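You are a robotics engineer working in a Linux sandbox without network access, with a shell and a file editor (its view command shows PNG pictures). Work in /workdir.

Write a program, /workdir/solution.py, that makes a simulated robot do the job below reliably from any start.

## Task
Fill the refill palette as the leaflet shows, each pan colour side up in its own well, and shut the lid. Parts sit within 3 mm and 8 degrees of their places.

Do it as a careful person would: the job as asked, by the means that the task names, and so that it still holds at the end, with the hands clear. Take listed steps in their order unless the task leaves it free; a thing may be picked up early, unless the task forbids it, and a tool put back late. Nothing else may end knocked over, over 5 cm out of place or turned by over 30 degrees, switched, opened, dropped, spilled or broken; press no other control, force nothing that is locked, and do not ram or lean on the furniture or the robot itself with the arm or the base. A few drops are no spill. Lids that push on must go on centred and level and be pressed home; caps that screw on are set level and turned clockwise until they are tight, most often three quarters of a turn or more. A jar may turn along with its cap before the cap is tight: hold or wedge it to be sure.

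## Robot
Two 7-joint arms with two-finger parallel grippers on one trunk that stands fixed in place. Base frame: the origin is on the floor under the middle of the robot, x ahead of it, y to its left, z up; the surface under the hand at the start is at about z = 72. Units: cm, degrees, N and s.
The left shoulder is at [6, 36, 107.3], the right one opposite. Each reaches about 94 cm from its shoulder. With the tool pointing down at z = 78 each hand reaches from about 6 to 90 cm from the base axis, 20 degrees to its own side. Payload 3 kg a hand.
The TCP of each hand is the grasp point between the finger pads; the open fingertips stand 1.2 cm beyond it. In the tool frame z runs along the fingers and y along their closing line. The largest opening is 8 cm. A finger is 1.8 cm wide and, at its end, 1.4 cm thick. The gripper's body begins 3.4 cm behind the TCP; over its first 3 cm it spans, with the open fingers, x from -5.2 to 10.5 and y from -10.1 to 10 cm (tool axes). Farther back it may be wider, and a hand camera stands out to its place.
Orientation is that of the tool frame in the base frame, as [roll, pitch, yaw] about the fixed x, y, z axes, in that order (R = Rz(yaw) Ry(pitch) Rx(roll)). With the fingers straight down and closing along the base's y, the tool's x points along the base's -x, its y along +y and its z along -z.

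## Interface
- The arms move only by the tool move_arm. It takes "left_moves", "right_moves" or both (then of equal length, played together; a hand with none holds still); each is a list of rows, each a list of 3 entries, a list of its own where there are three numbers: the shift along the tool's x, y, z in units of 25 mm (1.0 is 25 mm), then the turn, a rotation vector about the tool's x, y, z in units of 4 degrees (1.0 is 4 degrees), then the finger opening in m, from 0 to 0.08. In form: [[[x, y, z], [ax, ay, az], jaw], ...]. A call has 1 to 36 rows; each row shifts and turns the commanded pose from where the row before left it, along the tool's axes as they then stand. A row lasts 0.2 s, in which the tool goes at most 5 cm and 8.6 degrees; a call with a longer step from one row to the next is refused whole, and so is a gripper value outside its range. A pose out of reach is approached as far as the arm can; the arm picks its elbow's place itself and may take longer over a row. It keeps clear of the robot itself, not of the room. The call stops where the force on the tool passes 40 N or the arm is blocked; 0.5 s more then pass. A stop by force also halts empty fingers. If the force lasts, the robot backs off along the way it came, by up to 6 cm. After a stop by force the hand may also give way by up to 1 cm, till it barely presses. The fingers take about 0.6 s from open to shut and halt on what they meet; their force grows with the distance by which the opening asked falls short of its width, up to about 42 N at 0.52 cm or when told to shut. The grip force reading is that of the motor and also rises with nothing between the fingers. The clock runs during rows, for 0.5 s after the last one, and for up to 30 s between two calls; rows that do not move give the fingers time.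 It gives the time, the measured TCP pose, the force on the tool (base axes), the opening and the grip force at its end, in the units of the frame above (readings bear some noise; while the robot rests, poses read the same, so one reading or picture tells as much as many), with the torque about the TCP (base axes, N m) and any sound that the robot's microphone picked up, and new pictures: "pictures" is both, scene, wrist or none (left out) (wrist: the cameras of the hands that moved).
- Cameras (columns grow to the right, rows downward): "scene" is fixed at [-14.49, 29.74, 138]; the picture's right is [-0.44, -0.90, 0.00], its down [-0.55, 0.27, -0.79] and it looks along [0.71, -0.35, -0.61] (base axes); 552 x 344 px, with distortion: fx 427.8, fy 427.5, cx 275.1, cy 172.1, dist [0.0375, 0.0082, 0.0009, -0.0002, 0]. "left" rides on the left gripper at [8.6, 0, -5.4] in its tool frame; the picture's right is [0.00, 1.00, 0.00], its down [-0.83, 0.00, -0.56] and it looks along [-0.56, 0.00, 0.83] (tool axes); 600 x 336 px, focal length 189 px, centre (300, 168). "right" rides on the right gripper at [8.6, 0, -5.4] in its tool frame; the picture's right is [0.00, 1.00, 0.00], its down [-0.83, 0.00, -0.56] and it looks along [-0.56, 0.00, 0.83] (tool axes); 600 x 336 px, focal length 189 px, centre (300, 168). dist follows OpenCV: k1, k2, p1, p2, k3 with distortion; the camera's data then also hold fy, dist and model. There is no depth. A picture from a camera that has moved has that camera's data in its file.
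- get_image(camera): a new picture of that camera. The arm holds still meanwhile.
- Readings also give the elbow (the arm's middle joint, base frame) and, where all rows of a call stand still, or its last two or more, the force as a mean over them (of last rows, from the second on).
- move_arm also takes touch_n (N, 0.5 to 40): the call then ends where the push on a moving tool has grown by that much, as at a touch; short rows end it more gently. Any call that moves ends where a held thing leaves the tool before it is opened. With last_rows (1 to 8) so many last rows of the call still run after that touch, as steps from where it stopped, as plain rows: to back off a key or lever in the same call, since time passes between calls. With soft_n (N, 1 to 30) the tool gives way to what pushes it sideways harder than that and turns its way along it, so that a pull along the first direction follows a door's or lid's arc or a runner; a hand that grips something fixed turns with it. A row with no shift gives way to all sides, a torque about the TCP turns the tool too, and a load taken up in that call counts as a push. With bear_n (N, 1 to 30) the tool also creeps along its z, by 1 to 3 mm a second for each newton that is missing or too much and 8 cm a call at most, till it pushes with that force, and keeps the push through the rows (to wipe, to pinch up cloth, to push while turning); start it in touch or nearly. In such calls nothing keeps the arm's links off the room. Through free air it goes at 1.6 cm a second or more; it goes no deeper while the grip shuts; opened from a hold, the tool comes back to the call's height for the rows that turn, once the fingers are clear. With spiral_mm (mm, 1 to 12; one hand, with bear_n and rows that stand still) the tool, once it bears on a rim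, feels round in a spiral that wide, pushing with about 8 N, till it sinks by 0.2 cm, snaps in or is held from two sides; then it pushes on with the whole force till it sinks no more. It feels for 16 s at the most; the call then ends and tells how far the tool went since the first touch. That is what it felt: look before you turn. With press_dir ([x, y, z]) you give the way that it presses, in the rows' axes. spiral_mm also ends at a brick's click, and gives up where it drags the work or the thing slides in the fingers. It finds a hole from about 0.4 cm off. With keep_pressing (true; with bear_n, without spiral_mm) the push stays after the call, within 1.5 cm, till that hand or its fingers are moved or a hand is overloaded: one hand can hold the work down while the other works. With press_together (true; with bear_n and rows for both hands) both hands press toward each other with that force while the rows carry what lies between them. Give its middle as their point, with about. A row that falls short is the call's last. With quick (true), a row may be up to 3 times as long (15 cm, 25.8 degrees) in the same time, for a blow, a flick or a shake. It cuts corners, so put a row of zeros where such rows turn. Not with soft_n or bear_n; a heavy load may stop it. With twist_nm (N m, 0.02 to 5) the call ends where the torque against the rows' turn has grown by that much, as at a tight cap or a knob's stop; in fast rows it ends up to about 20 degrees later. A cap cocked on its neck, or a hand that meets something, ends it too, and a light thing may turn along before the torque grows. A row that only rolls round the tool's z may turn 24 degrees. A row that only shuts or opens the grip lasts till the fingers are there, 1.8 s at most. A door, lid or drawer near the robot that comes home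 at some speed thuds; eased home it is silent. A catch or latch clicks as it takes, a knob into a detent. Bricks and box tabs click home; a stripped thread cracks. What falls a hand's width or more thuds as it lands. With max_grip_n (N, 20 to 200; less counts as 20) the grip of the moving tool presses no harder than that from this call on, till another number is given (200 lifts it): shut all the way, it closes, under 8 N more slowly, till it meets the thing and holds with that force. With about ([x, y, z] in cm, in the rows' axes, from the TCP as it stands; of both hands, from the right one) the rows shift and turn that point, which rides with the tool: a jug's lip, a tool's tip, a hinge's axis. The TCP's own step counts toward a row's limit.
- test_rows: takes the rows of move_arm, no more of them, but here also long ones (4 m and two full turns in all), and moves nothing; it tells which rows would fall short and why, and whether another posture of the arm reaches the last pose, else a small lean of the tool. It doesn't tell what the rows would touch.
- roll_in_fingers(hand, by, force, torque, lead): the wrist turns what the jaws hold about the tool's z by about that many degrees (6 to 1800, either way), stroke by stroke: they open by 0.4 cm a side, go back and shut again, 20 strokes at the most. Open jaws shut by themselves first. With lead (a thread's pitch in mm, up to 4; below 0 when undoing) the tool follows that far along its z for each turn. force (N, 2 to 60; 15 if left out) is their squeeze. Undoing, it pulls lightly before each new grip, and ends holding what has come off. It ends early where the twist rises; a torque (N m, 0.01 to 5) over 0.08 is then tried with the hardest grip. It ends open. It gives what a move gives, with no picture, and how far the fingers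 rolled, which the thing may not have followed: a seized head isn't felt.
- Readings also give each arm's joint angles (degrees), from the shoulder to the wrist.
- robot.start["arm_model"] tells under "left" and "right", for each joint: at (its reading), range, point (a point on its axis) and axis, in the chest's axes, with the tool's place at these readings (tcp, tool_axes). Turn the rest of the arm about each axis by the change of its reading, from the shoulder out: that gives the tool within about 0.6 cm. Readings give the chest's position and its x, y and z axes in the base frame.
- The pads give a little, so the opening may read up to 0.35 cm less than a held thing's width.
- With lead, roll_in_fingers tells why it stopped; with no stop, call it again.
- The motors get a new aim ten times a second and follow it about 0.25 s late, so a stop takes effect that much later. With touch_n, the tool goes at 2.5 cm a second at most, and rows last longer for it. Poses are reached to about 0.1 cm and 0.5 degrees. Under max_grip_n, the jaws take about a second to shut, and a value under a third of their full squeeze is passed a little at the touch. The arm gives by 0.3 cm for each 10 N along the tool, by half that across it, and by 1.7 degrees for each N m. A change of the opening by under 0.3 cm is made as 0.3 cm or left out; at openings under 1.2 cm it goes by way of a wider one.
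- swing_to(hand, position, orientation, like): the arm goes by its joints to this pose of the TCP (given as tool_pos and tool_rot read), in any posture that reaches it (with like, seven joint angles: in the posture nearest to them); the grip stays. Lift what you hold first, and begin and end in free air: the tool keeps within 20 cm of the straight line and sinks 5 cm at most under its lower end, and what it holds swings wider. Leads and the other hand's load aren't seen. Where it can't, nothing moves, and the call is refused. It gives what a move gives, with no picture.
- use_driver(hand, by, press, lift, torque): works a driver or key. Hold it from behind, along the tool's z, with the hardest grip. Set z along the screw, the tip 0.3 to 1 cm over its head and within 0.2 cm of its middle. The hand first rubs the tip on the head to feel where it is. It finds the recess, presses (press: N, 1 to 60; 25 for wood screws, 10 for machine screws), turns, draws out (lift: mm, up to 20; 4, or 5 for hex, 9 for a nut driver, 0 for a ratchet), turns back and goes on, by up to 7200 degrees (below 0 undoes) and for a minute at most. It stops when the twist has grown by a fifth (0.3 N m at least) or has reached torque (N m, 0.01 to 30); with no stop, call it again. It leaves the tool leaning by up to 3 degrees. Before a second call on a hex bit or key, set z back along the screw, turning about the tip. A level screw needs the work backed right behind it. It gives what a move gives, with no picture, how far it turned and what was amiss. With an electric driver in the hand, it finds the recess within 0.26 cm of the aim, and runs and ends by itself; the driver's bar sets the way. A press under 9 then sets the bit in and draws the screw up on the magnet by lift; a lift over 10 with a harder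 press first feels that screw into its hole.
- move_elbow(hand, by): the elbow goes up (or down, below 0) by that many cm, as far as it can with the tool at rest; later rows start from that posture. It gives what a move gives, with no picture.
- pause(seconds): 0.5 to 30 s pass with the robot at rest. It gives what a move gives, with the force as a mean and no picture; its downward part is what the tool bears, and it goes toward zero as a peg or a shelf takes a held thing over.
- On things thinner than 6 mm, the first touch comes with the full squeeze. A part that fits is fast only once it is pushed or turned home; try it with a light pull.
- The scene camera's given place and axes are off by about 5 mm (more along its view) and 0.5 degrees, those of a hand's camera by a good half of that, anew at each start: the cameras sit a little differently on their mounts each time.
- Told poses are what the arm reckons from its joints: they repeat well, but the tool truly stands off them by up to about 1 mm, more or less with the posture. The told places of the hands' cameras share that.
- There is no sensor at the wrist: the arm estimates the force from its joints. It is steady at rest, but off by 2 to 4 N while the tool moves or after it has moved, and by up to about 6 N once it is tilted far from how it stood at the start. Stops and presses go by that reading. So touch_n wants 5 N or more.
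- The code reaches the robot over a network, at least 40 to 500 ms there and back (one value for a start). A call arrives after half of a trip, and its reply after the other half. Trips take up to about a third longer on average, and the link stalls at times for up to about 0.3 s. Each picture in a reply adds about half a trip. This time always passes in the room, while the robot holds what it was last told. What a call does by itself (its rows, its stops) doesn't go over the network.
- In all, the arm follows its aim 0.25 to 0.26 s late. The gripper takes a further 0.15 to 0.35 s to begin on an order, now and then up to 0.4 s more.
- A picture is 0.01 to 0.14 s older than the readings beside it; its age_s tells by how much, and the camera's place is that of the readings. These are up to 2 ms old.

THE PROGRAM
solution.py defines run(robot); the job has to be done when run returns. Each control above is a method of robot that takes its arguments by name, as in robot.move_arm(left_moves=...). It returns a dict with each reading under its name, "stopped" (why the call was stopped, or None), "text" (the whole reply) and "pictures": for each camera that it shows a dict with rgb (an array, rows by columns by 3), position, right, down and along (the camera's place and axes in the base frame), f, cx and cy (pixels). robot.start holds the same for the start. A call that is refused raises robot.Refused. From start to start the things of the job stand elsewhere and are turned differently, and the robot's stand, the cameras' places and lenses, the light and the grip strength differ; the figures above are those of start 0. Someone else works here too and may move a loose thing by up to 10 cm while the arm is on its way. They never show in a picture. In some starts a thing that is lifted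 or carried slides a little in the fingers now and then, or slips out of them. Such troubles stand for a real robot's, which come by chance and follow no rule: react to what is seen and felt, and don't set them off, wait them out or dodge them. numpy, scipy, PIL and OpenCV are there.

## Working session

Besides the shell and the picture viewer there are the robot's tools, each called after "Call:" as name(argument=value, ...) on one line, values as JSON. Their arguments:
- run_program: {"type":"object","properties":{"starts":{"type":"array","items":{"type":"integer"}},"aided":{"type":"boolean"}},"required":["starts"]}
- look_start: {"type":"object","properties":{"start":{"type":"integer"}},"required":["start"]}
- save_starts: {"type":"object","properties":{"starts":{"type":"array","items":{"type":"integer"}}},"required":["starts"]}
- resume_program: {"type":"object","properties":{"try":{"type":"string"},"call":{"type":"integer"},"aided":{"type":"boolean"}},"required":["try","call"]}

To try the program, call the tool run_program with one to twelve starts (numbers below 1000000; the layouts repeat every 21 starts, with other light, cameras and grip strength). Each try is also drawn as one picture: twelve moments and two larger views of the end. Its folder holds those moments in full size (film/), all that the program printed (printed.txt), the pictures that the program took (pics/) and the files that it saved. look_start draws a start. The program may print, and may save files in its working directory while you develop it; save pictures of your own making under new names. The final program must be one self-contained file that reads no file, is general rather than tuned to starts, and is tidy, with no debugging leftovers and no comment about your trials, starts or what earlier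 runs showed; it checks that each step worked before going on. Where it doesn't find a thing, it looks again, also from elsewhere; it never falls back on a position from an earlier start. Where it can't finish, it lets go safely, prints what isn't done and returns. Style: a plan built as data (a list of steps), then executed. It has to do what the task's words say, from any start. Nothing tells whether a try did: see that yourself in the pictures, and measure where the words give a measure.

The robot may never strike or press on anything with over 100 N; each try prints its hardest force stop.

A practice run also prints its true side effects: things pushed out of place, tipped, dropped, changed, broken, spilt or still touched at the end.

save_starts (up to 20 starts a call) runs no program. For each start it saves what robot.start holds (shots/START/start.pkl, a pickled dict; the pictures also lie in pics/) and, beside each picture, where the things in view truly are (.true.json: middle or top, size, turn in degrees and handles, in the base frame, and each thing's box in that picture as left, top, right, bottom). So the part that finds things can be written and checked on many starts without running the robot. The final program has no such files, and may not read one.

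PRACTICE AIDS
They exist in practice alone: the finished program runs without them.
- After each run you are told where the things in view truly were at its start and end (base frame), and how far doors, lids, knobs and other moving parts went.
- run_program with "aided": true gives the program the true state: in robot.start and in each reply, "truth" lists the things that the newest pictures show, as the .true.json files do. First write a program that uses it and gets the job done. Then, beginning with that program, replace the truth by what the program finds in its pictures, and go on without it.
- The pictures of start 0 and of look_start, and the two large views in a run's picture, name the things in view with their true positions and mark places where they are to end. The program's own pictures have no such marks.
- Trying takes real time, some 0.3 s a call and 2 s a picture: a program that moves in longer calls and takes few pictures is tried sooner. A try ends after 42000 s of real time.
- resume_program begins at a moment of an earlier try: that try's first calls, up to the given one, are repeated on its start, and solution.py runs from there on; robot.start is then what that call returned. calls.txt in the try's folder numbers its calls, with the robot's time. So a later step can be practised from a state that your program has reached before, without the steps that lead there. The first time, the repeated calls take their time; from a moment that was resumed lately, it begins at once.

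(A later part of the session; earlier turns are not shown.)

```bash
cd /workdir && cat src/p1.py src/p0hand.py src/p4.py src/p5.py
```

```text
"""Fill the refill palette and shut its lid.

Units are cm and degrees. A "spot" is (x, y, z, yaw) of a thing. The palette's
own frame has its origin in the middle of the tray and +y toward the hinge.
"""
import copy
from collections import Counter
from dataclasses import dataclass, replace
from functools import partial
from itertools import product

import cv2
import numpy as np
from scipy import ndimage
from scipy.optimize import least_squares, linear_sum_assignment
from scipy.sparse import csr_matrix
from scipy.sparse.csgraph import dijkstra
from scipy.spatial import ConvexHull, cKDTree
from scipy.spatial.transform import Rotation, Slerp

# ------------------------------------------------------------------ the things

TABLE = 72.0
FLOOR = TABLE + 0.65                   # floor of the wells
DECK = TABLE + 1.15                    # top of the tray
TRAY = np.array([12.8, 7.6])           # half sizes of the tray
TRAY_COLOUR = np.array([192.0, 171.0, 150.0])
STICK_COLOUR = (55, 52, 49)
TIN_COLOUR = np.array([150.0, 148.0, 142.0])    # a pan's underside, where it does not glint
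TABLE_SHADE = 0.75                     # brightness of the table against the tray
LID_LENGTH, LID_DEPTH, LID_TAB = 15.2, 0.9, 0.9
PUSH_RADIUS = 13.8                     # from the hinge to where the fingertips push the lid
FINGERTIPS = np.array([0.9, 1.42])     # half sizes of the shut fingertips
LEAFLET_WIDTH, LEAFLET_LENGTH, LEAFLET_LEAN = 42.0, 30.0, 30.0


@dataclass(frozen=True)
class Shape:
    name: str
    half: tuple       # half length and half width
    face: tuple       # the same for its plain face
    height: float
    period: float     # the turn after which it looks the same; 0 for any
    chip: float       # half size of the colour chip in its well


SQUARE = Shape("square", (1.3, 1.3), (1.18, 1.18), 1.0, 90.0, 0.52)
ROUND = Shape("round", (1.8, 1.8), (1.68, 1.68), 1.0, 0.0, 0.72)
STICK = Shape("stick", (4.2, 0.45), (2.9, 0.45), 0.9, 180.0, 0.0)


@dataclass(frozen=True)
class Well:
    name: str
    shape: Shape
    place: tuple
    colour: tuple


def row_of_wells(shape, pitch, y, colours):
    middle = (len(colours) - 1) / 2
    return [Well(name, shape, ((i - middle) * pitch, y), colour)
            for i, (name, colour) in enumerate(colours.items())]


# The leaflet's layout, in the leaflet's order of work.
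WELLS = (
    row_of_wells(SQUARE, 4.1, 5.2, {
        "white pan": (225, 217, 206), "yellow pan": (224, 200, 66), "orange pan": (215, 115, 55),
        "red pan": (180, 57, 58), "pink pan": (210, 134, 158), "brown pan": (91, 63, 52)})
    + row_of_wells(SQUARE, 4.1, 1.2, {
        "green pan": (75, 139, 61), "teal pan": (59, 169, 165), "blue pan": (56, 75, 164),
        "purple pan": (121, 66, 140), "grey pan": (139, 137, 134), "black pan": (51, 49, 46)})
    + row_of_wells(STICK, 11.6, -6.2, {"first applicator": STICK_COLOUR, "second applicator": STICK_COLOUR})
    + row_of_wells(ROUND, 5.8, -3.0, {
        "highlighter": (231, 214, 175), "rose blush": (210, 90, 123),
        "peach blush": (227, 138, 87), "bronzer": (140, 84, 55)}))
CHIPPED = [well for well in WELLS if well.shape.chip]

# -------------------------------------------------------------------- geometry

ORIGIN, LEVEL = np.zeros(3), np.eye(3)


def turned(axis, degrees):
    """Rotation matrices about 'x', 'y' or 'z', for any array of angles."""
    angle = np.radians(degrees)
    i = "xyz".index(axis)
    j, k = (i + 1) % 3, (i + 2) % 3
    matrix = np.zeros(np.shape(angle) + (3, 3))
    matrix[..., i, i] = 1
    matrix[..., j, j] = matrix[..., k, k] = np.cos(angle)
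    matrix[..., k, j] = np.sin(angle)
    matrix[..., j, k] = -np.sin(angle)
    return matrix


def wrap(angle, period=360.0):
    """The angle's equivalent nearest to zero; a period of 0 makes all angles alike."""
    return (angle + period / 2) % period - period / 2 if period else angle * 0.0


def bearing(vectors):
    return np.degrees(np.arctan2(vectors[..., 1], vectors[..., 0]))


def unit(vectors):
    return vectors / np.maximum(np.linalg.norm(vectors, axis=-1, keepdims=True), 1e-9)


def to_world(spot, local):
    """Points given in a spot's frame, with or without a height, in the base frame."""
    local = np.asarray(local, float)
    return local @ turned("z", spot[3]).T[:local.shape[-1]] + spot[:3]


def to_local(spot, points):
    return (np.asarray(points)[..., :3] - spot[:3]) @ turned("z", spot[3])


def spot_in(spot, place, z):
    """The spot at a place of another spot's frame, at height z."""
    return np.array([*to_world(spot, place)[:2], z, spot[3]])


def at_height(spot, z):
    return np.array([spot[0], spot[1], z, spot[3]])


def apart(a, b):
    return float(np.hypot(a[0] - b[0], a[1] - b[1]))


def outline(half, circular=False):
    """Points and outward normals along an outline, in four runs of equal length."""
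    quarter = np.linspace(-1, 1, 12)
    if circular:
        angle = np.radians((np.arange(4)[:, None] * 90 + quarter * 41.25).ravel())
        normals = np.c_[np.cos(angle), np.sin(angle)]
        return normals * half[0], normals
    normals = np.repeat([[1.0, 0], [0, 1], [-1, 0], [0, -1]], len(quarter), axis=0)
    along = normals[:, ::-1] * [-1, 1] * np.tile(quarter, 4)[:, None]
    return normals * half + along * (np.array(half) - 0.15), normals


@dataclass
class Box:
    middle: np.ndarray
    axes: np.ndarray
    half: np.ndarray

    @classmethod
    def spanning(cls, origin, axes, low, high):
        low, high = np.array(low, float), np.array(high, float)
        return cls(origin + axes @ (low + high) / 2, axes, (high - low) / 2)

    @classmethod
    def standing(cls, spot, half):
        """From the table up to the spot's height."""
        return cls.spanning(spot[:3], turned("z", spot[3]), (-half[0], -half[1], TABLE - spot[2]), (*half, 0))

    def distance(self, points):
        beyond = np.abs((points - self.middle) @ self.axes) - self.half
        return np.linalg.norm(np.maximum(beyond, 0), axis=-1) + np.minimum(beyond.max(-1), 0)

    def corners(self):
        signs = np.array([(x, y, z) for x in (-1, 1) for y in (-1, 1) for z in (-1, 1)])
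        return self.middle + (signs * self.half) @ self.axes.T


def lid_frame(palette, angle):
    """The hinge's middle, and axes along the hinge, from the lid's free edge to the hinge and out of its top."""
    return to_world(at_height(palette, DECK), (0, TRAY[1])), turned("z", palette[3]) @ turned("x", -angle)


def lid_box(palette, angle):
    return Box.spanning(*lid_frame(palette, angle), (-TRAY[0], -LID_LENGTH, 0), (TRAY[0], 0, LID_DEPTH))


def lid_boxes(palette, angle):
    """The pane, the four bars of its frame and the tab."""
    frame, x, y, z = lid_frame(palette, angle), TRAY[0], -LID_LENGTH, LID_DEPTH
    return [Box.spanning(*frame, low, high) for low, high in (
        ((-x, y, z - 0.25), (x, 0, z)), ((-x, y, 0), (x, y + 0.4, z)), ((-x, -0.4, 0), (x, 0, z)),
        ((-x, y, 0), (0.4 - x, 0, z)), ((x - 0.4, y, 0), (x, 0, z)), ((-1.7, y - LID_TAB, 0.3), (1.7, y, z)))]


def tab_lane(palette):
    """The strip of table over which the fingers come in under the tab of the lowered lid."""
    return Box.standing(spot_in(palette, (0, -TRAY[1] - 5.5), DECK), (1.0, 5.5))


def lid_pushes(palette, angles, heading, slant=0.0):
    """Poses at which shut fingertips lead the lid through these angles.

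    They point down, but under the angle `slant` they lean along with the lid, so that they reach in under its tab.
    """
    side = np.sign(angles[0] - angles[-1])    # 1 from behind the lid, -1 from before it
    rim, lean = LID_LENGTH + LID_TAB, np.maximum(slant - angles, 0)
    reach = np.interp(angles + lean, (5, 35), (rim - 0.4, PUSH_RADIUS))    # the catch is pressed at the very edge
    radii = np.c_[np.linspace(reach, rim, 24).T, np.tile((LID_LENGTH, rim), (len(angles), 1))]
    depths = np.r_[np.full(24, LID_DEPTH), 0, 0.3]
    cos, sin = np.cos(np.radians(angles + lean))[:, None], np.sin(np.radians(angles + lean))[:, None]
    back, up = depths * sin - radii * cos, radii * sin + depths * cos
    tip = up[:, :1]
    if side < 0:
        tip = np.minimum(tip, up[:, -2:-1])
        tip += (up[:, -1:] - 0.65 - tip) * np.interp(angles, (8, 30), (1, 0))[:, None]    # clear of the tray's edge
    finger = np.abs(turned("z", heading - palette[3])[1, :2]) @ FINGERTIPS
    y = side * (np.where(up >= tip, side * back, -np.inf).max(1) + finger)
    tcps = (turned("x", lean) @ np.c_[0 * y, y, tip + 1.2][..., None])[..., 0] + (0, TRAY[1], 0)
    return np.c_[to_world(at_height(palette, DECK), tcps), np.full(len(y), heading),
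                 lean * np.sign(wrap(heading - palette[3]))]


def leaflet_axes(yaw):
    """Along the foot, up the sheet and out of its printed side."""
    return turned("z", yaw) @ turned("x", 90 - LEAFLET_LEAN)


def leaflet_box(foot, thickness):
    return Box.spanning(foot[:3], leaflet_axes(foot[3]),
                        (-LEAFLET_WIDTH / 2, 0, -thickness), (LEAFLET_WIDTH / 2, LEAFLET_LENGTH, 0))


def apart_all(points, spot):
    return np.linalg.norm(points[:, :2] - spot[:2], axis=1)
CAMERA = np.array([8.6, 0.0, -5.4])
CAMERA_AXES = np.array([[0, 1, 0], [-0.829, 0, -0.559], [-0.559, 0, 0.829]]).T
FINGER_BLOCKS = [[(x, y, z) for x in (-1.05, 1.05) for y, z in side] for side in (
    [(-0.15, 1.35), (1.6, 1.35), (-0.15, -1.0), (1.9, -1.0)],
    [(0.3, -0.6), (1.9, -0.6), (0.6, -3.8), (3.0, -3.8)])]
# ---------------------------------------------------------------------- grasps

HOVER = 3.7        # height of an empty hand over its grasp
LIFT = 2.7         # height of a carried part over the table
BITE = 0.42        # how far the fingers reach down a part that goes into a well
FETCH_BITE = 0.72  # the same for a part that is only moved on the table
ROOM = 0.55        # the least clearance at a grasp
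UPENDED = -32.0    # the hand's tilt when it stands a pan on its edge
AIM = 0.05         # a held part sits this much farther from the camera than it seems
FEELING = [(0, 0), (0.13, 0), (-0.13, 0), (0, 0.13), (0, -0.13), (0.27, 0), (-0.27, 0), (0.42, 0), (-0.42, 0), (0, 0)]


@dataclass(frozen=True)
class Grip:
    """How the fingers sit on a part."""
    tilt: float
    shift: float    # of the TCP toward the camera's side
    bite: float

    def poses(self, tops, headings):
        """The hand's poses on a part whose top's middle is at `tops`."""
        tops, heading = np.broadcast_arrays(np.asarray(tops, float)[..., :3], np.asarray(headings, float)[..., None])
        heading, tilt = heading[..., 0], np.radians(self.tilt)
        tcp = tops + turned("z", heading) @ [self.shift, 0, 1.2 * np.cos(tilt) + 0.9 * abs(np.sin(tilt)) - self.bite]
        return np.concatenate([tcp, heading[..., None], np.full_like(heading, self.tilt)[..., None]], -1)

    def upended(self, shape, places, heading):
        """The poses at which the hand, leaning the other way, stands a pan so that it will topple onto `places`."""
        swing, thickness = self.tilt - UPENDED, shape.height / 2
        centre = (-shape.half[0] - thickness, 0, TABLE + np.abs(turned("y", swing)[2]) @ (*shape.half, thickness))
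        tcp = centre + turned("y", swing) @ self.poses((0, 0, thickness), 0)[:3]
        return np.c_[places[:, :2], np.zeros((len(places), 3))] + (*(turned("z", heading) @ tcp), heading, UPENDED)

    def load(self, shape):
        """Points, as balls in the tool's frame, along the sides of a part that is held like this."""
        x, y = shape.half
        balls = rods(*[((-x, side * y, -0.3), (x, side * y, -0.3), 0.0) for side in (-1, 1)])
        pose = self.poses(np.zeros(3), 0)
        return np.c_[(balls[:, :3] - pose[:3]) @ tool_axes(pose), balls[:, 3]]


@dataclass
class Move:
    """One way to take a part and bring it somewhere."""
    cost: float
    hand: Arm
    grip: Grip
    skew: float       # of the jaws against the part's sides
    source: np.ndarray
    target: np.ndarray


@dataclass
class Hold:
    """A part in the fingers."""
    well: Well
    move: Move
    spot: np.ndarray    # relative to the hand


SEATING_GRIPS = [Grip(tilt, shift, BITE) for tilt, shift in (
    (0, 0), (0, 0.4), (-4, 0.4), (-8, 0.4), (-6, 0), (6, 0), (12, 0))]
FETCH_GRIPS = [Grip(tilt, 0, FETCH_BITE) for tilt in (0, -10, -18, 10, 20, 28, 35, 42, 50, 58)]
STRAY_GRIPS = SEATING_GRIPS + [Grip(tilt, 0, bite)
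                               for tilt in (0, -8, 10, 20, 35) for bite in (0.8, 0.6, 0.45, 0.3, 0.15)]
DIAGONAL = 45      # the skew at which a square pan is held by two corners; other skewed parts turn as the jaws shut
SKEWS = {SQUARE: (0, -8, 8, DIAGONAL), ROUND: (0,), STICK: (0, -12, 12, -28, 28, -42, 42, -55, 55)}
TURNING_GRIPS = {SQUARE: Grip(50, -0.85, 0.75), ROUND: Grip(50, -0.35, 0.75)}
TOPPLING_GRIPS = [Grip(tilt, 0, 0.7) for tilt in (0, 15, 30, 45)]


def raised(poses, by=HOVER):
    return poses + np.array([0, 0, by, 0, 0])


def headings_on(period, yaw):
    """All headings that differ from the yaw by whole periods; without a period, every 15 degrees."""
    period = period or 15.0
    return np.arange(yaw % period - 180, 420, period)


def opening_for(shape, skew=0.0):
    """How wide the jaws come down around a part."""
    cos, sin = np.cos(np.radians(skew)), abs(np.sin(np.radians(skew)))
    return 2 * min(shape.half[1] * cos + shape.half[0] * sin, (shape.half[1] + FINGERTIPS[0] * sin) / cos) + 1.1


def grasp_costs(arm, poses, boxes, opening, load=()):
    """What speaks against coming straight down to each pose; infinite where it cannot be done."""
    room, slack = arm.check(poses, boxes, opening, load)
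    for lift in (HOVER / 2, HOVER):
        usable = room > ROOM
        if usable.any():
            above = arm.check(raised(poses[usable], lift), boxes, opening, load)
            room[usable], slack[usable] = np.minimum((room[usable], slack[usable]), above)
    costs = 6 / np.clip(room, ROOM, 2.5) + np.maximum(15 - slack, 0) / 4
    return np.where(room > ROOM, costs + arm.misgivings(poses), np.inf)

# ------------------------------------------------------------------- the hands


SHORE = 5.0    # how far the table is taken to go on beyond the things on it
GUARD = 8.0    # the push, in N, at which a hand stops where it may meet something


class Trouble(Exception):
    """A step did not go as planned."""


class Slipped(Trouble):
    """A well's part has left the fingers near a place."""

    def __init__(self, well, place):
        super().__init__("the part slipped out")
        self.well, self.place = well, place


class Hand(Arm):
    """One arm of the robot, with its gripper and its camera."""

    def __init__(self, name, robot):
        super().__init__(name, robot.start)
        self.robot = robot
        self.mount = np.zeros(6)
        self.calibrated = False
        self.jaw = 8.0
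        self.hold = None
        self.clicks = 0
        self.in_doubt = False   # whether things seem to stand otherwise than they were seen
        self.note(robot.start)

    def note(self, reading):
        self.reading = reading
        self.axes = Rotation.from_euler("xyz", reading[f"{self.name}_tool_rot"], degrees=True).as_matrix()
        self.width = reading[f"{self.name}_width"]
        self.clicks += "click" in (reading.get("heard") or "")
        tcp = np.array(reading[f"{self.name}_tool_pos"], float)
        outward = np.degrees(np.arctan2(*(tcp - self.shoulder)[1::-1]))
        about = 180 + outward + self.side * reading[f"{self.name}_joint angles"][6]
        heading = np.degrees(np.arctan2(self.axes[0, 1], -self.axes[1, 1]))
        self.pose = np.array([*tcp, about + wrap(heading - about), np.degrees(np.arcsin(self.axes[2, 0]))])
        if self.hold and (self.width < 0.4 or "left the tool" in (reading["stopped"] or "")):
            well, self.hold = self.hold.well, None
            log('SLIP', well.name, self.pose, reading['stopped'], reading['time_s'])  #DBG
            raise Slipped(well, at_height(self.pose, DECK))

    def rows_through(self, poses):
        """The rows that lead through these poses; the step to the first one is parted if it is long."""
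        turn = Rotation.from_matrix([self.axes, tool_axes(poses[0])])
        size = max(np.degrees((turn[0].inv() * turn[1]).magnitude()) / 8.4, np.linalg.norm((poses[0] - self.pose)[:3]) / 4.9)
        shares = np.arange(int(size) + 1) / (int(size) + 1)
        tcps = np.vstack([self.pose + shares[:, None] * (poses[0] - self.pose), poses])[:, :3]
        axes = np.concatenate([Slerp((0, 1), turn)(shares).as_matrix(), tool_axes(poses)])
        shifts = np.einsum("nij,ni->nj", axes[:-1], np.diff(tcps, axis=0)) / 2.5
        turns = Rotation.from_matrix(axes[:-1].transpose(0, 2, 1) @ axes[1:]).as_rotvec(degrees=True) / 4
        return [[shift, turn, self.jaw / 100] for shift, turn in zip(shifts.tolist(), turns.tolist())]

    def play(self, poses, **options):
        """Go through poses that lie one row apart. Returns why the arm stopped, if it did."""
        stopped = None
        for first in range(0, len(poses), 30):
            part = poses[first:first + 30]
            self.note(self.robot.move_arm(**{f"{self.name}_moves": self.rows_through(part)}, **options))
            stopped = self.reading["stopped"] or ("it fell short" if effort(self.pose, part[-1]) > 2.5 else None)
            if stopped:
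                break
        log('play', self.name, len(poses), self.pose, 'err', self.pose - poses[-1], self.width, self.reading[self.name + '_wrist_force'], self.reading['stopped'], 't', self.reading['time_s'], 'sw', self.chain(np.array([self.reading[self.name + '_joint angles']]))[1][0], 'ey', self.reading[self.name + '_elbow'][1], 'twist', self.links(self.pose[None], self.axes[None]) and self.reading[self.name + '_joint angles'][6] - self.expected_roll[0], self.reading.get('heard') or '')  #DBG
        return stopped

    def straight(self, goal, step=1.0, **options):
        return self.play(np.vstack([between(self.pose, goal, step)[1:-1], goal]), **options)

    def lead(self, goal, step=1.0, **options):
        """Go straight to a pose where nothing should be in the way."""
        self.expect_free(self.straight(goal, step, **options), goal)

    def expect_free(self, stopped, goal):
        if stopped:
            self.mishaps.append(goal)
            self.in_doubt = True
            raise Trouble(f"the {self.name} hand was stopped: {stopped}")

    def back_out(self, trail):
        """Go back along a trail on which the arm was stopped, and keep off that place from now on."""
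        last = np.argmin(effort(self.pose, trail))
        self.bumps += list(trail[last:last + 3])
        back = trail[max(last - 8, 0):max(last, 1)][::-1]
        self.play(np.vstack([between(self.pose, back[0], 1.0)[1:], back]), touch_n=2 * GUARD)

    def settle(self, goal, tolerance):
        """Take out what friction in the joints has left over."""
        for _ in range(3):
            if effort(self.pose, goal) < tolerance:
                break
            self.lead(goal, touch_n=GUARD)

    def travel(self, goal, boxes, inland=None):
        """Go to a pose around the boxes, slowly where they are near; a part is carried where `inland` is over 0."""
        ends = np.array([self.pose, goal])
        load = self.hold.move.grip.load(self.hold.well.shape) if self.hold else ()
        least = min(self.check(ends, [], self.width)[1].min() - 2, 0)
        bumps = [bump for bump in self.bumps if effort(ends, bump).min() > 4]
        shore = min(inland(ends).min() - 1.5, -SHORE) if self.hold else None

        def room(poses):
            clear = inland(poses) - shore if self.hold else np.full(len(poses), np.inf)
            for bump in bumps:
                clear = np.minimum(clear, effort(poses, bump) - 2.5)
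            over = clear > -3
            if over.any():
                clear[over] = np.minimum(clear[over], self.check(poses[over], boxes, self.width, load, least)[0])
            return clear

        way = find_way(room, self.pose, goal, self.hold is not None)
        if way is None:
            self.mishaps.append(goal)
            raise Trouble(f"the {self.name} hand finds no way")
        log('way', np.array(way).round(1).tolist(), 'ends', room(ends))  #DBG
        trail, poses = [self.pose], []
        for a, b in zip([self.pose] + way, way):
            fine = between(a, b, 0.2)
            pace = np.clip(1.5 * ndimage.minimum_filter1d(room(fine), 41), 1.0, 3.0 if self.hold else 4.2)
            rows = np.maximum(effort(a, b) / pace, np.abs(b - a)[3:].sum() / 7.5)
            clock = np.r_[0, np.cumsum(rows[1:] / (len(fine) - 1))] if len(fine) > 1 else np.zeros(1)
            shares = np.interp(np.linspace(0, clock[-1], int(clock[-1]) + 2), clock, np.linspace(0, 1, len(fine)))
            poses += [a + share * (b - a) for share in shares[1:]] + [b]
        while poses:
            count = self.mind_elbow(poses)
            stopped = self.play(np.array(poses[:count]))
            trail, poses = trail + poses[:count], poses[count:]
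            if stopped:
                self.back_out(np.array(trail))
            self.expect_free(stopped, goal)
        self.settle(goal, 0.5)
        if effort(self.pose, goal) > 1.0:
            self.mishaps.append(goal)
            raise Trouble(f"the {self.name} hand fell short")

    def mind_elbow(self, poses):
        """Set the elbow so that it stays where it belongs along these rows. Returns for how many it will."""
        now = np.array(self.reading[f"{self.name}_joint angles"], float)
        postures, poses = now[None], np.vstack([self.pose, poses])
        strains = self.elbow_strain(postures, poses)
        if strains.max() > 1:
            postures = np.vstack([now, self.swivelled(now, np.linspace(-0.9, 0.9, 7) * SWIVEL)])
            strains = self.elbow_strain(postures, poses)
        lasting = np.cumprod(strains <= 1, axis=1).sum(1)
        best = np.argmax(lasting - np.minimum(strains.max(1), 3) / 4)
        if best:
            log('elbow', self.chain(postures)[1].round(1), lasting, strains.max(1), best, postures[best] - now)  #DBG
            self.swing_elbow(postures[0], postures[best])
        return max(lasting[best], 4)

    def swing_elbow(self, now, wanted):
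        """Change the posture with the tool at rest; a wide swing lets the tool dip, so near the table it is parted."""
        first, last = self.chain(np.array([now, wanted]))[1]
        parts = int(np.abs(wanted - now).max() / 16) + 1 if self.pose[2] < TABLE + 7 else 1
        place = {"position": self.reading[f"{self.name}_tool_pos"], "orientation": self.reading[f"{self.name}_tool_rot"]}
        for posture in self.swivelled(now, np.linspace(first, last, parts + 1)[1:]):
            before = self.pose  #DBG
            self.note(self.robot.swing_to(hand=self.name, like=posture.tolist(), **place))
            log('swung', parts, self.pose - before, self.reading[self.name + '_joint angles'] - posture, self.reading['stopped'], self.reading['time_s'])  #DBG
            self.expect_free(self.reading["stopped"], self.pose)

    def set_jaws(self, opening, shift=ORIGIN):
        """Open or shut the fingers and wait for them; 0 grips gently. Meanwhile the hand shifts, in its own axes."""
        self.jaw = opening
        for first in (shift, ORIGIN, ORIGIN):
            before = self.width
            rows = [[np.divide(step, 2.5).tolist(), [0, 0, 0], opening / 100] for step in [first] + [ORIGIN] * 3]
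            self.note(self.robot.move_arm(**{f"{self.name}_moves": rows}, max_grip_n=20))
            log('jaws', opening, self.width, self.reading[self.name + '_grasp_force'], self.reading['stopped'], self.pose)  #DBG
            gripping = opening == 0 and self.reading[f"{self.name}_grasp_force"] > 14
            if gripping or abs(self.width - opening) < 0.15 or abs(self.width - before) < 0.03:
                break

    def look(self, spare=0.0):
        """A new view; `spare` uncovers that much more between the fingers."""
        picture = self.robot.get_image(camera=self.name)["pictures"][self.name]
        return View(picture, self.width + spare, self.mount)

    def from_world(self, spot):
        """A level thing's spot relative to the hand."""
        return np.r_[(spot[:3] - self.pose[:3]) @ self.axes, spot[3] - self.pose[3]]

    def to_world(self, held):
        return np.r_[self.pose[:3] + self.axes @ held[:3], held[3] + self.pose[3]]


def looking(target, headings, tilt, distance):
    """Poses whose camera has the target at that distance, in the free part of its picture."""
    poses = np.array([(0, 0, 0, heading, tilt) for heading in headings], float)
    poses[:, :3] = target[:3] - tool_axes(poses) @ (CAMERA + distance * unit(CAMERA_AXES @ [0, -0.15, 1]))
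    return poses
```

```bash
cd /workdir && cat src/p6.py src/p8.py
```

```text
# --------------------------------------------------------------------- the job

# Where the left hand takes its first pictures, above everything on the table.
SURVEY = np.array([(38, 20, 102, 180, 20), (38, -4, 102, 180, 20), (56, -4, 102, 160, 20), (58, 16, 102, 100, 15),
                   (72, 26, 102, 10, 32), (82, 6, 102, -15, 32), (76, -12, 102, -30, 32)], float)
SURVEY_SHIFTS = np.array([(0, 0, 0, 0, 0), (-4, 5, 0, 25, 0), (-3, -3, 1, -20, 0)])   # to look from elsewhere
WORK_MIDDLE, WORK_HALF = np.array([58.0, 8.0]), np.array([38.0, 44.0])
TIPPED = 55.0    # the lid's angle while parts are fetched from behind it
LOWERED = 16.0   # how far it is pushed down for parts that the hand has to reach over it for
STEEP = 48.0     # under this angle the lid sinks onto its catch, and only leaning fingers lift it
SEARCHES = 6     # how often a lost part is looked for
ARM_MOUNT = Box.spanning(ORIGIN, LEVEL, (-10, -55, 60), (19, 55, 74.5))
RESTING_ARM = [((-5, -12, 74), (17, 12, 112)), ((0, -12, 112), (42, 12, 150))]
UNSEEN = Box.spanning(ORIGIN, LEVEL, (20, -80, TABLE), (130, 80, 98.5))


class Job:
    def __init__(self, robot):
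        self.robot = robot
        self.hands = [Hand("left", robot), Hand("right", robot)]
        self.active = self.hands[0]
        self.palette = self.lid = self.light = self.leaflet = None
        self.lid_open = 0.0
        self.clutter = []
        self.loose = {}      # well -> spot of its part
        self.lost = {}       # well -> where its part was before it was lost from sight
        self.searches = Counter()
        self.inverted = set()   # wells whose loose part lies upside down
        self.seated = set()
        self.surveys = 0
        self.safe_places = np.zeros((0, 2))   # places that are known to be on the table

    # ------------------------------------------------------------ moving about

    def part_box(self, well, spot):
        return Box.standing(spot, well.shape.half)

    def well_spot(self, well, palette=None):
        """Where the top of a seated part is."""
        palette = self.palette if palette is None else palette
        return spot_in(palette, well.place, palette[2] + well.shape.height)

    def astray(self, well):
        """Whether a loose part rests on something other than the bare table."""
        return well in self.loose and self.loose[well][2] > TABLE + well.shape.height + 0.01

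    def tray_boxes(self, exact=False):
        """The tray as one block or, for fingers that have to come down on it, piece by piece."""
        if exact:
            return [Box.standing(at_height(self.palette, DECK - 0.25), TRAY)] + [
                self.part_box(well, self.well_spot(well) - (0, 0, 0.25, 0)) for well in self.seated]
        return [Box.standing(at_height(self.palette, FLOOR + 1.0 if self.seated else DECK), TRAY)]

    def obstacles(self, hand, but=None, lid=None, tray=True):
        """All that a hand has to keep clear of, `but` one well's part."""
        other = -hand.side
        boxes = [WALL, ARM_MOUNT] + [Box.spanning((0, other * 35, 0), LEVEL, low, high) for low, high in RESTING_ARM]
        if self.lid is None:
            return boxes + [UNSEEN]
        boxes += self.clutter + [self.part_box(well, spot) for well, spot in self.loose.items() if well is not but]
        if lid is not False:
            boxes += lid_boxes(self.palette, self.lid if lid is None else lid)
        return boxes + self.upright() + (self.tray_boxes(self.astray(but)) if tray else [])

    def inland(self, points):
        """How far points lie inside the piece of the table that things are known to stand on."""
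        known = [self.safe_places, to_world(self.palette, TRAY * [(1, 1), (1, -1), (-1, 1), (-1, -1)])[:, :2]]
        if self.leaflet is not None:
            known.append(to_world(self.leaflet, [(side * (LEAFLET_WIDTH / 2 - 3), 0) for side in (-1, 1)])[:, :2])
        sides = ConvexHull(np.vstack(known)).equations
        return -(points[:, :2] @ sides[:, :2].T + sides[:, 2]).max(1)

    def go(self, hand, pose, opening=None, but=None, more=()):
        """Bring a hand to a pose, with the other one at rest; its jaws travel at the narrower of their openings."""
        if hand is not self.active:
            self.active.travel(self.active.rest, [*self.obstacles(self.active), *more])
            self.active = hand
        change = 0.0 if opening is None else opening - hand.jaw
        if change < -0.2:
            hand.set_jaws(opening)
        hand.travel(pose, [*self.obstacles(hand, but), *more], self.inland)
        if change > 0.2:
            hand.set_jaws(opening)

    def raise_hands(self):
        for hand in sorted(self.hands, key=lambda hand: hand.pose[0]):
            hand.lead(np.r_[hand.pose[:2], max(hand.pose[2], 110), hand.pose[3:]], 3.0)
            hand.travel(hand.rest, [WALL, UNSEEN])

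    # ----------------------------------------------------------------- looking

    def vantages(self, hand, target, distances, tilts=(0, 15, 30)):
        """Free poses from which a hand's camera sees the target, past the lid if that can be."""
        headings = np.arange(-120, 420, 15)
        poses = np.vstack([looking(target, headings, tilt, distance) for distance in distances for tilt in tilts])
        room, slack = hand.check(poses, self.obstacles(hand), (8.0, 3.0))
        cameras = poses[:, :3] + tool_axes(poses) @ CAMERA
        sight = lid_box(self.palette, self.lid).distance(np.linspace(target[:3], cameras, 40)[3:]).min(0)
        free = (room > 2.2) & (slack > 5) & (poses[:, 2] > TABLE + 5)
        return poses[free & (sight > 1.0) if (free & (sight > 1.0)).sum() > 8 else free]

    def look_around(self, target, count, distances=(17, 21, 26)):
        """Views of a target from headings that lie apart, taken with the working hand if it can."""
        options = [(hand, self.vantages(hand, target, distances))
                   for hand in sorted(self.hands, key=lambda hand: hand is not self.active)]
        hand, poses = max(options, key=lambda option: min(len(np.unique(option[1][:, 3] % 360)), 10))
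        views, headings = [], []
        while len(poses) and len(views) < count:
            alike = sum(np.maximum(80 - np.abs(wrap(poses[:, 3] - heading)), 0) for heading in headings)
            pose = poses[np.argmin(effort(hand.pose, poses) / 2 + poses[:, 2] + poses[:, 4] / 2 + alike / 2)]
            self.go(hand, pose, 8.0)
            views.append(hand.look())
            headings.append(pose[3])
            poses = poses[np.abs(wrap(poses[:, 3] - pose[3])) > 20]
        if not views:
            raise Trouble("no hand gets a view of it")
        return views

    def calibrate_hand(self, hand, views=()):
        """Find how a hand's camera sits, from near views of the palette at headings far apart."""
        views = list(views)
        poses = self.vantages(hand, self.palette, (16, 19, 23, 28), (0, 15))
        if len(poses):
            low, high = poses[:, 3].min(), poses[:, 3].max()
            spare = max(high - low - 200, 0) / 2
            wanted = sorted(np.linspace(low + spare, high - spare, 4), reverse=hand.pose[3] > (low + high) / 2)
            for heading in wanted:
                self.go(hand, poses[np.argmin(np.abs(poses[:, 3] - heading) / 3 + poses[:, 2])], 8.0)
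                views.append(hand.look())
        result = calibrate(views, self.palette, hand.mount, self.seated)
        log('calibrate', hand.name, result)  #DBG
        if result is None:
            raise Trouble("the palette's chips do not show")
        self.palette, hand.mount = result
        hand.calibrated = True
        return views

    def calibrate_right_hand(self):
        self.find_palette_again(self.look_around(self.palette, 1))
        self.calibrate_hand(self.hands[1])

    def upright(self):
        """The leaflet, as a list of boxes."""
        return [] if self.leaflet is None else [leaflet_box(self.leaflet, 20.0)]

    def sight_parts(self, views, middle, half, shapes=(SQUARE, ROUND, STICK)):
        """Finds on the table; what only shows through the lid's pane counts for less."""
        finds = []
        for lid, discount in (([lid_box(self.palette, self.lid)], 0), (lid_boxes(self.palette, self.lid)[1:], 0.15)):
            clear = [view.without(self.upright() + lid) for view in views]
            finds += [replace(find, score=find.score - discount)
                      for find in search_parts(clear, middle, half, self.light, TABLE, shapes)]
        solid = self.upright() + self.tray_boxes() + [ARM_MOUNT]
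        return [find for find in finds if min(box.distance(find.spot[:3]) for box in solid) > 0.4]

    def note_lid(self, views):
        lid = find_lid(views, self.palette, self.light)
        if lid is None:
            raise Trouble("the lid is not to be seen")
        self.lid, self.lid_open = lid, max(lid, self.lid_open)

    def take_stock(self, views):
        """Work out from these views where the lid, the leaflet, the loose parts and other things stand."""
        self.light = tray_light(views, self.palette)
        self.note_lid(views)
        self.leaflet = find_leaflet([view.without(lid_boxes(self.palette, self.lid)[1:]) for view in views],
                                    self.light, self.palette)
        odd = {well: spot for well, spot in self.loose.items() if well in self.inverted or self.astray(well)}
        finds = [find for find in self.sight_parts(views, WORK_MIDDLE, WORK_HALF)
                 if all(apart(find.spot, spot) > 1.9 for spot in odd.values())]
        found = assign_parts(finds, [well for well in WELLS if well not in {*self.seated, *odd}], self.loose)
        self.loose = {**odd, **{well: find.spot for well, find in found.items()}}
        self.lost = {well: place for well, place in self.lost.items() if well not in found}
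        flat = self.tray_boxes() + [self.part_box(well, spot) for well, spot in self.loose.items()]
        known = flat + self.upright() + [lid_box(self.palette, self.lid)]
        self.clutter = find_clutter([view.without(known) for view in views], self.light, flat)
        self.safe_places = np.vstack([self.safe_places, *[find.spot[:2] for find in found.values() if find.score > 0.25]])
        log('found', self.palette, self.lid, self.leaflet, len(self.clutter), {w.name[:3]: (f.spot.round(1).tolist(), round(f.score, 2), round(f.mismatch(w.colour), 2)) for w, f in found.items()})  #DBG

    def survey(self):
        """Find the palette, its lid, the parts and what else stands on the table."""
        hand, views = self.hands[0], []
        self.surveys += 1
        for pose in SURVEY + SURVEY_SHIFTS[(self.surveys - 1) % len(SURVEY_SHIFTS)]:
            self.go(hand, pose, 8.0)
            views.append(hand.look())
        palette, fit = spot_palette(views, WORK_MIDDLE, WORK_HALF - 12, range(0, 360, 3), self.seated)
        log('survey', palette, fit)  #DBG
        if fit < 0.5:
            raise Trouble("the palette is not to be seen")
        self.palette = spot_palette(views, palette, (1, 1), palette[3] + np.arange(-2, 2.1, 0.5), self.seated)[0]
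        self.take_stock(views)
        for spot in sorted(self.loose.values(), key=lambda spot: -apart(spot, hand.shoulder)):
            if apart(spot, hand.shoulder) > 70 and all(apart(spot, view.position) > 17 for view in views):
                outward = unit(spot[:2] - hand.shoulder[:2])
                pose = np.r_[hand.shoulder[:2] + 86 * outward, 102, bearing(outward), 32]
                if hand.check(pose, self.obstacles(hand), 8.0)[0] > 2:
                    self.go(hand, pose)
                    views.append(hand.look())
        if not hand.calibrated:
            views = self.calibrate_hand(hand, views)
        keep('survey', views)  #DBG
        self.take_stock(views)

    def find_palette_again(self, views, reach=12):
        turns = np.arange(-3 * reach, 3 * reach + 1, 2)
        palette, fit = spot_palette(views, self.palette, (reach, reach), self.palette[3] + turns, self.seated)
        log('palette again', palette, palette - self.palette, fit)  #DBG
        if fit < 0.5:
            raise Trouble("the palette is not to be seen")
        if apart(palette, self.palette) > 0.4 or abs(palette[3] - self.palette[3]) > 2:
            self.palette = palette

    def unhidden(self, views):
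        return [view.without(self.upright() + lid_boxes(self.palette, self.lid)[1:]) for view in views]

    def place_palette(self, views, well):
        """Take up small shifts of the palette from near views. Returns whether it showed about where it was."""
        fits = [fit for view in views if (fit := fit_palette(view, self.palette, self.seated, well)) is not None]
        if fits:
            self.palette = at_height(np.mean(fits, 0), FLOOR)
        return bool(fits)

    def in_well(self, well, spot, highest):
        top = self.well_spot(well)
        return (apart(spot, top) < 0.3 and spot[2] > top[2] - 0.45
                and highest < top[2] + (0.08 if well.shape is STICK else 0.3))

    def shows_seated(self, views, well):
        """Whether at least two of these views show a part lying level on the floor of its well."""
        top = self.well_spot(well)
        views = [view for view in views if view.shows(top)]
        log('seated finds', well.name, [(round(f.score, 2), round(f.mismatch(well.colour), 2)) for f in search_parts(views, top, (0.5, 0.5), self.light, FLOOR, (well.shape,))] if views else None)  #DBG
        if len(views) < 2 or not any(find.passes_for(well) for find in search_parts(
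                views, top, (0.5, 0.5), self.light, FLOOR, (well.shape,))):
            return False
        spot, highest, fit = fit_askew(views, well.shape, top)
        log('seated?', well.name, to_local(self.well_spot(well), spot), highest - self.well_spot(well)[2], fit, len(views), fit > 0.4 and self.in_well(well, spot, highest))  #DBG
        return fit > 0.4 and self.in_well(well, spot, highest)

    def locate(self, views, well, middle, half):
        """Take note of a part that may lie on anything, either way up, within `half` of `middle`, if it shows."""
        shape = well.shape
        finds = [find for base in (TABLE, FLOOR, DECK, FLOOR + 1.0)
                 for find in search_parts(views, middle, (half, half), self.light, base, (shape,))
                 if base == TABLE or self.tray_boxes()[0].distance(find.spot[:3]) < 2.0]
        flaws = {find: find.mismatch(well.colour) for find in finds if find.passes_for(well)}
        flaws |= {find: 0.25 for find in finds if find.is_tin() and shape is not STICK}
        best, most = None, 0.33
        likely = sorted((find for find in flaws if not self.taken(find.spot)), key=lambda find: flaws[find] - find.score)
        for find in likely[:8]:
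            inverted = not find.passes_for(well)
            spot, highest, fit = fit_askew(views, shape, find.spot, inverted)
            log('candidate', inverted, find.spot, find.score, flaws[find], find.shine, spot, highest, fit)  #DBG
            ground = FLOOR if (np.abs(to_local(self.palette, spot)[:2]) < TRAY).all() else TABLE
            if fit - flaws[find] / 2 > most and spot[2] > ground + shape.height - 0.45 and not self.taken(spot):
                best, most = (spot, highest, inverted), fit - flaws[find] / 2
        if best:
            self.note_part(well, *best)

    def taken(self, spot):
        """Whether a known part lies at a spot."""
        known = [*self.loose.values(), *map(self.well_spot, self.seated)]
        return any(apart(spot, other) < 0.9 and spot[2] < other[2] + 0.45 for other in known)

    def note_part(self, well, spot, highest, inverted):
        """Take note of a part as seated, as level on the table, or as astray."""
        log('FOUND', well.name, spot, highest, inverted)  #DBG
        level = TABLE + well.shape.height
        del self.lost[well]
        if inverted:
            self.inverted.add(well)
        if self.in_well(well, spot, highest) and not inverted:
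            self.seated.add(well)
        elif highest < level + 0.45:
            self.loose[well] = at_height(spot, level)
        else:
            self.loose[well] = at_height(spot, max(spot[2], level + 0.1))

    def lose(self, well, place):
        self.loose.pop(well, None)
        self.seated.discard(well)
        self.inverted.discard(well)
        self.lost[well], self.searches[well] = place, 0

    def find_again(self, well):
        """Look for a lost part, each time in another way: where it was, all over the table, on the tray."""
        lap, way = divmod(self.searches[well], 3)
        self.searches[well] += 1
        if way == 1:
            return self.survey()
        place, count, half = (self.palette, 4, 17) if way else (self.lost[well], 3, 13)
        views = self.look_around(place, count + lap, (24, 30) if lap else (17, 21, 26))
        if not self.place_palette(views, well) and all(view.shows(self.palette) for view in views):
            self.find_palette_again(views, 4)
            self.place_palette(views, well)
        views, half = self.unhidden(views), half + 7 * lap
        standing, score = max((search_standing(views, well.shape, place, half, self.light, base)
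                               for base in (TABLE, FLOOR, DECK)), key=lambda result: result[1])
        log('standing', standing, score)  #DBG
        if self.shows_seated(views, well):
            self.note_part(well, self.well_spot(well), FLOOR, False)
        elif score > 0.62 and well.shape is not STICK:
            self.topple(well, standing, (0, 180))
        else:
            self.locate(views, well, place, half)
    # ----------------------------------------------------------------- the lid

    def lid_way(self, angle):
        """The cost, the hand and the poses of the best way to lead the lid to an angle."""
        yaw, now = self.palette[3], self.lid
        first = now + 7 * (angle < now)
        angles = np.linspace(first, angle, int(abs(first - angle) / 3) + 2)
        if now < min(angle, STEEP):
            ways = [((STEEP - slant) / 3, lid_pushes(self.palette, angles, heading, slant))
                    for heading in headings_on(180, yaw + 90) for slant in (STEEP, STEEP - 7, STEEP - 14)]
        else:
            ways = [(abs(wrap(heading - yaw - 90, 180)) / 30, lid_pushes(self.palette, angles, heading))
                    for heading in headings_on(0, yaw)]
        if now < angle:
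            before = np.r_[turned("z", yaw) @ (0, -1.8, 0), 0, 0]
            ways = [(cost, np.vstack([poses[0] + before, poses[0] + before / 2, poses])) for cost, poses in ways]
        options = []
        for hand in self.hands:
            at_first, later = self.obstacles(hand), self.obstacles(hand, lid=False, tray=False)
            for cost, poses in ways:
                cost += max(grasp_costs(hand, poses[:1], at_first, 0.0)[0], grasp_costs(hand, poses[::3], later, 0.0).max())
                options.append((cost + 3 * (hand is not self.active), hand, poses))
        return min(options, key=lambda option: option[0])

    def push_lid(self, angle):
        """Lead the lid to an angle with the shut fingertips, which then still touch it."""
        cost, hand, poses = self.lid_way(angle)
        log('PUSH', self.lid, angle, hand.name, cost, poses[0], poses[-1])  #DBG
        if np.isinf(cost):
            raise Trouble("no hand can get at the lid")
        self.go(hand, raised(poses[0]), 0.0)
        hand.lead(poses[0], touch_n=GUARD)
        hand.play(poses[1:], touch_n=15)
        self.lid = angle
        return hand, poses

    def leave_lid(self, hand, away):
        """Take the fingers off the lid and see how it stands."""
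        hand.straight(hand.pose + away)
        hand.straight(raised(hand.pose, HOVER + 1))
        middle = (lid_box(self.palette, self.lid).middle + self.palette[:3]) / 2
        views = self.look_around(np.maximum(middle, (-np.inf, -np.inf, DECK + 3)), 2, (26, 32))
        self.find_palette_again(self.unhidden(views), 4)
        self.note_lid(views)
        log('lid now', self.lid)  #DBG

    def swing_lid(self, angle):
        hand, poses = self.push_lid(angle)
        self.leave_lid(hand, np.r_[unit(poses[-2, :2] - poses[-1, :2]), 0, 0, 0])
        if abs(max(self.lid, LOWERED) - angle) > 6:
            raise Trouble("the lid did not follow")

    def open_lid(self):
        """Bring the lid a stage further up, or else take away a part that keeps the fingers from its tab."""
        angle = TIPPED if self.lid < STEEP else self.lid_open
        gaps = {well: tab_lane(self.palette).distance(to_world(spot, outline(well.shape.half)[0])).min()
                for well, spot in self.loose.items()}
        if min(gaps.values(), default=np.inf) < 2 and np.isinf(self.lid_way(angle)[0]):
            self.stage(min(gaps, key=gaps.get), self.lid_open)
        else:
            self.swing_lid(angle)

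    def handiest_lid(self, well):
        """The lid's angle at which a part is best fetched; the lid is not moved for a small gain."""
        costs = {self.lid_open: 0, TIPPED: 4, LOWERED: 20}
        for lid in costs:
            costs[lid] += min([move.cost for move in self.fetchings(well, lid)], default=99)
        return min(costs, key=costs.get)

    def clear_behind_lid(self, due):
        """Tip the lid forward and fetch out the part that is due, and others that the lid keeps the hands from."""
        lids = {well: self.handiest_lid(well) for well, spot in self.loose.items() if well is due
                or to_local(self.palette, spot)[1] > 0 and not self.direct_move(well, spot, self.endings(well))}
        for lid in (TIPPED, LOWERED):
            wells = [well for well in lids if lids[well] == lid]
            if wells:
                self.swing_lid(lid)
            for well in wells:
                if well is due or self.staging_move(well, self.lid_open):
                    self.stage(well, self.lid_open)

    def shut_lid(self):
        """Ease the lid down and press it home."""
        clicks = {hand: hand.clicks for hand in self.hands}
        hand, poses = self.push_lid(0.0)
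        for force in (16, 34):
            hand.straight(raised(poses[-1], -2.2), 0.1, touch_n=force)
            if hand.clicks > clicks[hand]:
                break
        self.leave_lid(hand, np.zeros(5))
        if self.lid > 3:
            raise Trouble("the lid did not stay shut")
        if hand.clicks == clicks[hand]:
            raise Trouble("its catch did not click")

    # -------------------------------------------------------- checks and mishaps

    def inspect(self):
        """See that every part lies in its well, and fill again what does not."""
        views = self.look_around(self.palette, 4)
        self.find_palette_again(views)
        views = self.unhidden(views)
        self.place_palette(views, WELLS[len(WELLS) // 2])
        for well in WELLS:
            if well in self.seated and not self.shows_seated(views, well):
                self.lose(well, self.well_spot(well))
        for well in WELLS:
            self.fill(well)

    def recover(self):
        """Get the working hand free and empty, and if in doubt see how things stand, so that a step can begin anew."""
        hand = self.active
        if hand.pose[2] < TABLE + HOVER + 1:
            hand.straight(raised(hand.pose, HOVER - 0.5))
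        if hand.hold:
            move = hand.hold.move
            self.set_down(hand, move.target if self.astray(hand.hold.well) else move.source)
        if hand.in_doubt and self.lid is not None:
            hand.in_doubt = False
            self.survey()

    def withdraw(self):
        self.recover()
        self.go(self.active, self.active.rest, 8.0)


# -------------------------------------------------------------------- the plan


@dataclass(frozen=True)
class Step:
    aim: str
    action: object
    arguments: tuple = ()
    tries: int = 4
    needs: str = ""    # the aim of the step without which this one makes no sense


RAISE, FIND, CHECK = "raise the hands", "find the palette and its parts", "see every part in its well"
PLAN = [
    Step(RAISE, Job.raise_hands),
    Step(FIND, Job.survey, needs=RAISE),
    Step("calibrate the right hand's camera", Job.calibrate_right_hand, tries=2, needs=FIND),
    *[Step(f"set the {well.name} into its well", Job.fill, (well,), tries=7, needs=FIND) for well in WELLS],
    Step(CHECK, Job.inspect, tries=5, needs=FIND),
    Step("shut the lid", Job.shut_lid, needs=CHECK),
    Step("take the hands away", Job.withdraw),
]


def attempt(job, step):
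    """Work at a step until it holds. Returns None, or what kept it from being done."""
    reason = None
    for _ in range(step.tries):
        try:
            if reason or job.active.hold:
                job.recover()
            step.action(job, *step.arguments)
            return None
        except (Trouble, job.robot.Refused) as trouble:
            reason = str(trouble)
            log('TROUBLE', step.aim, reason)  #DBG
            if isinstance(trouble, Slipped):
                job.lose(trouble.well, trouble.place)
    return reason


def run(robot):
    job = Job(robot)
    keep('job', job)  #DBG
    undone = {}
    for step in PLAN:
        reason = "an earlier step is not done" if step.needs in undone else attempt(job, step)
        if reason:
            undone[step.aim] = reason
    print("\n".join(f"Not done: {aim} ({reason})." for aim, reason in undone.items())
          or "The palette is filled and its lid is shut.")
```

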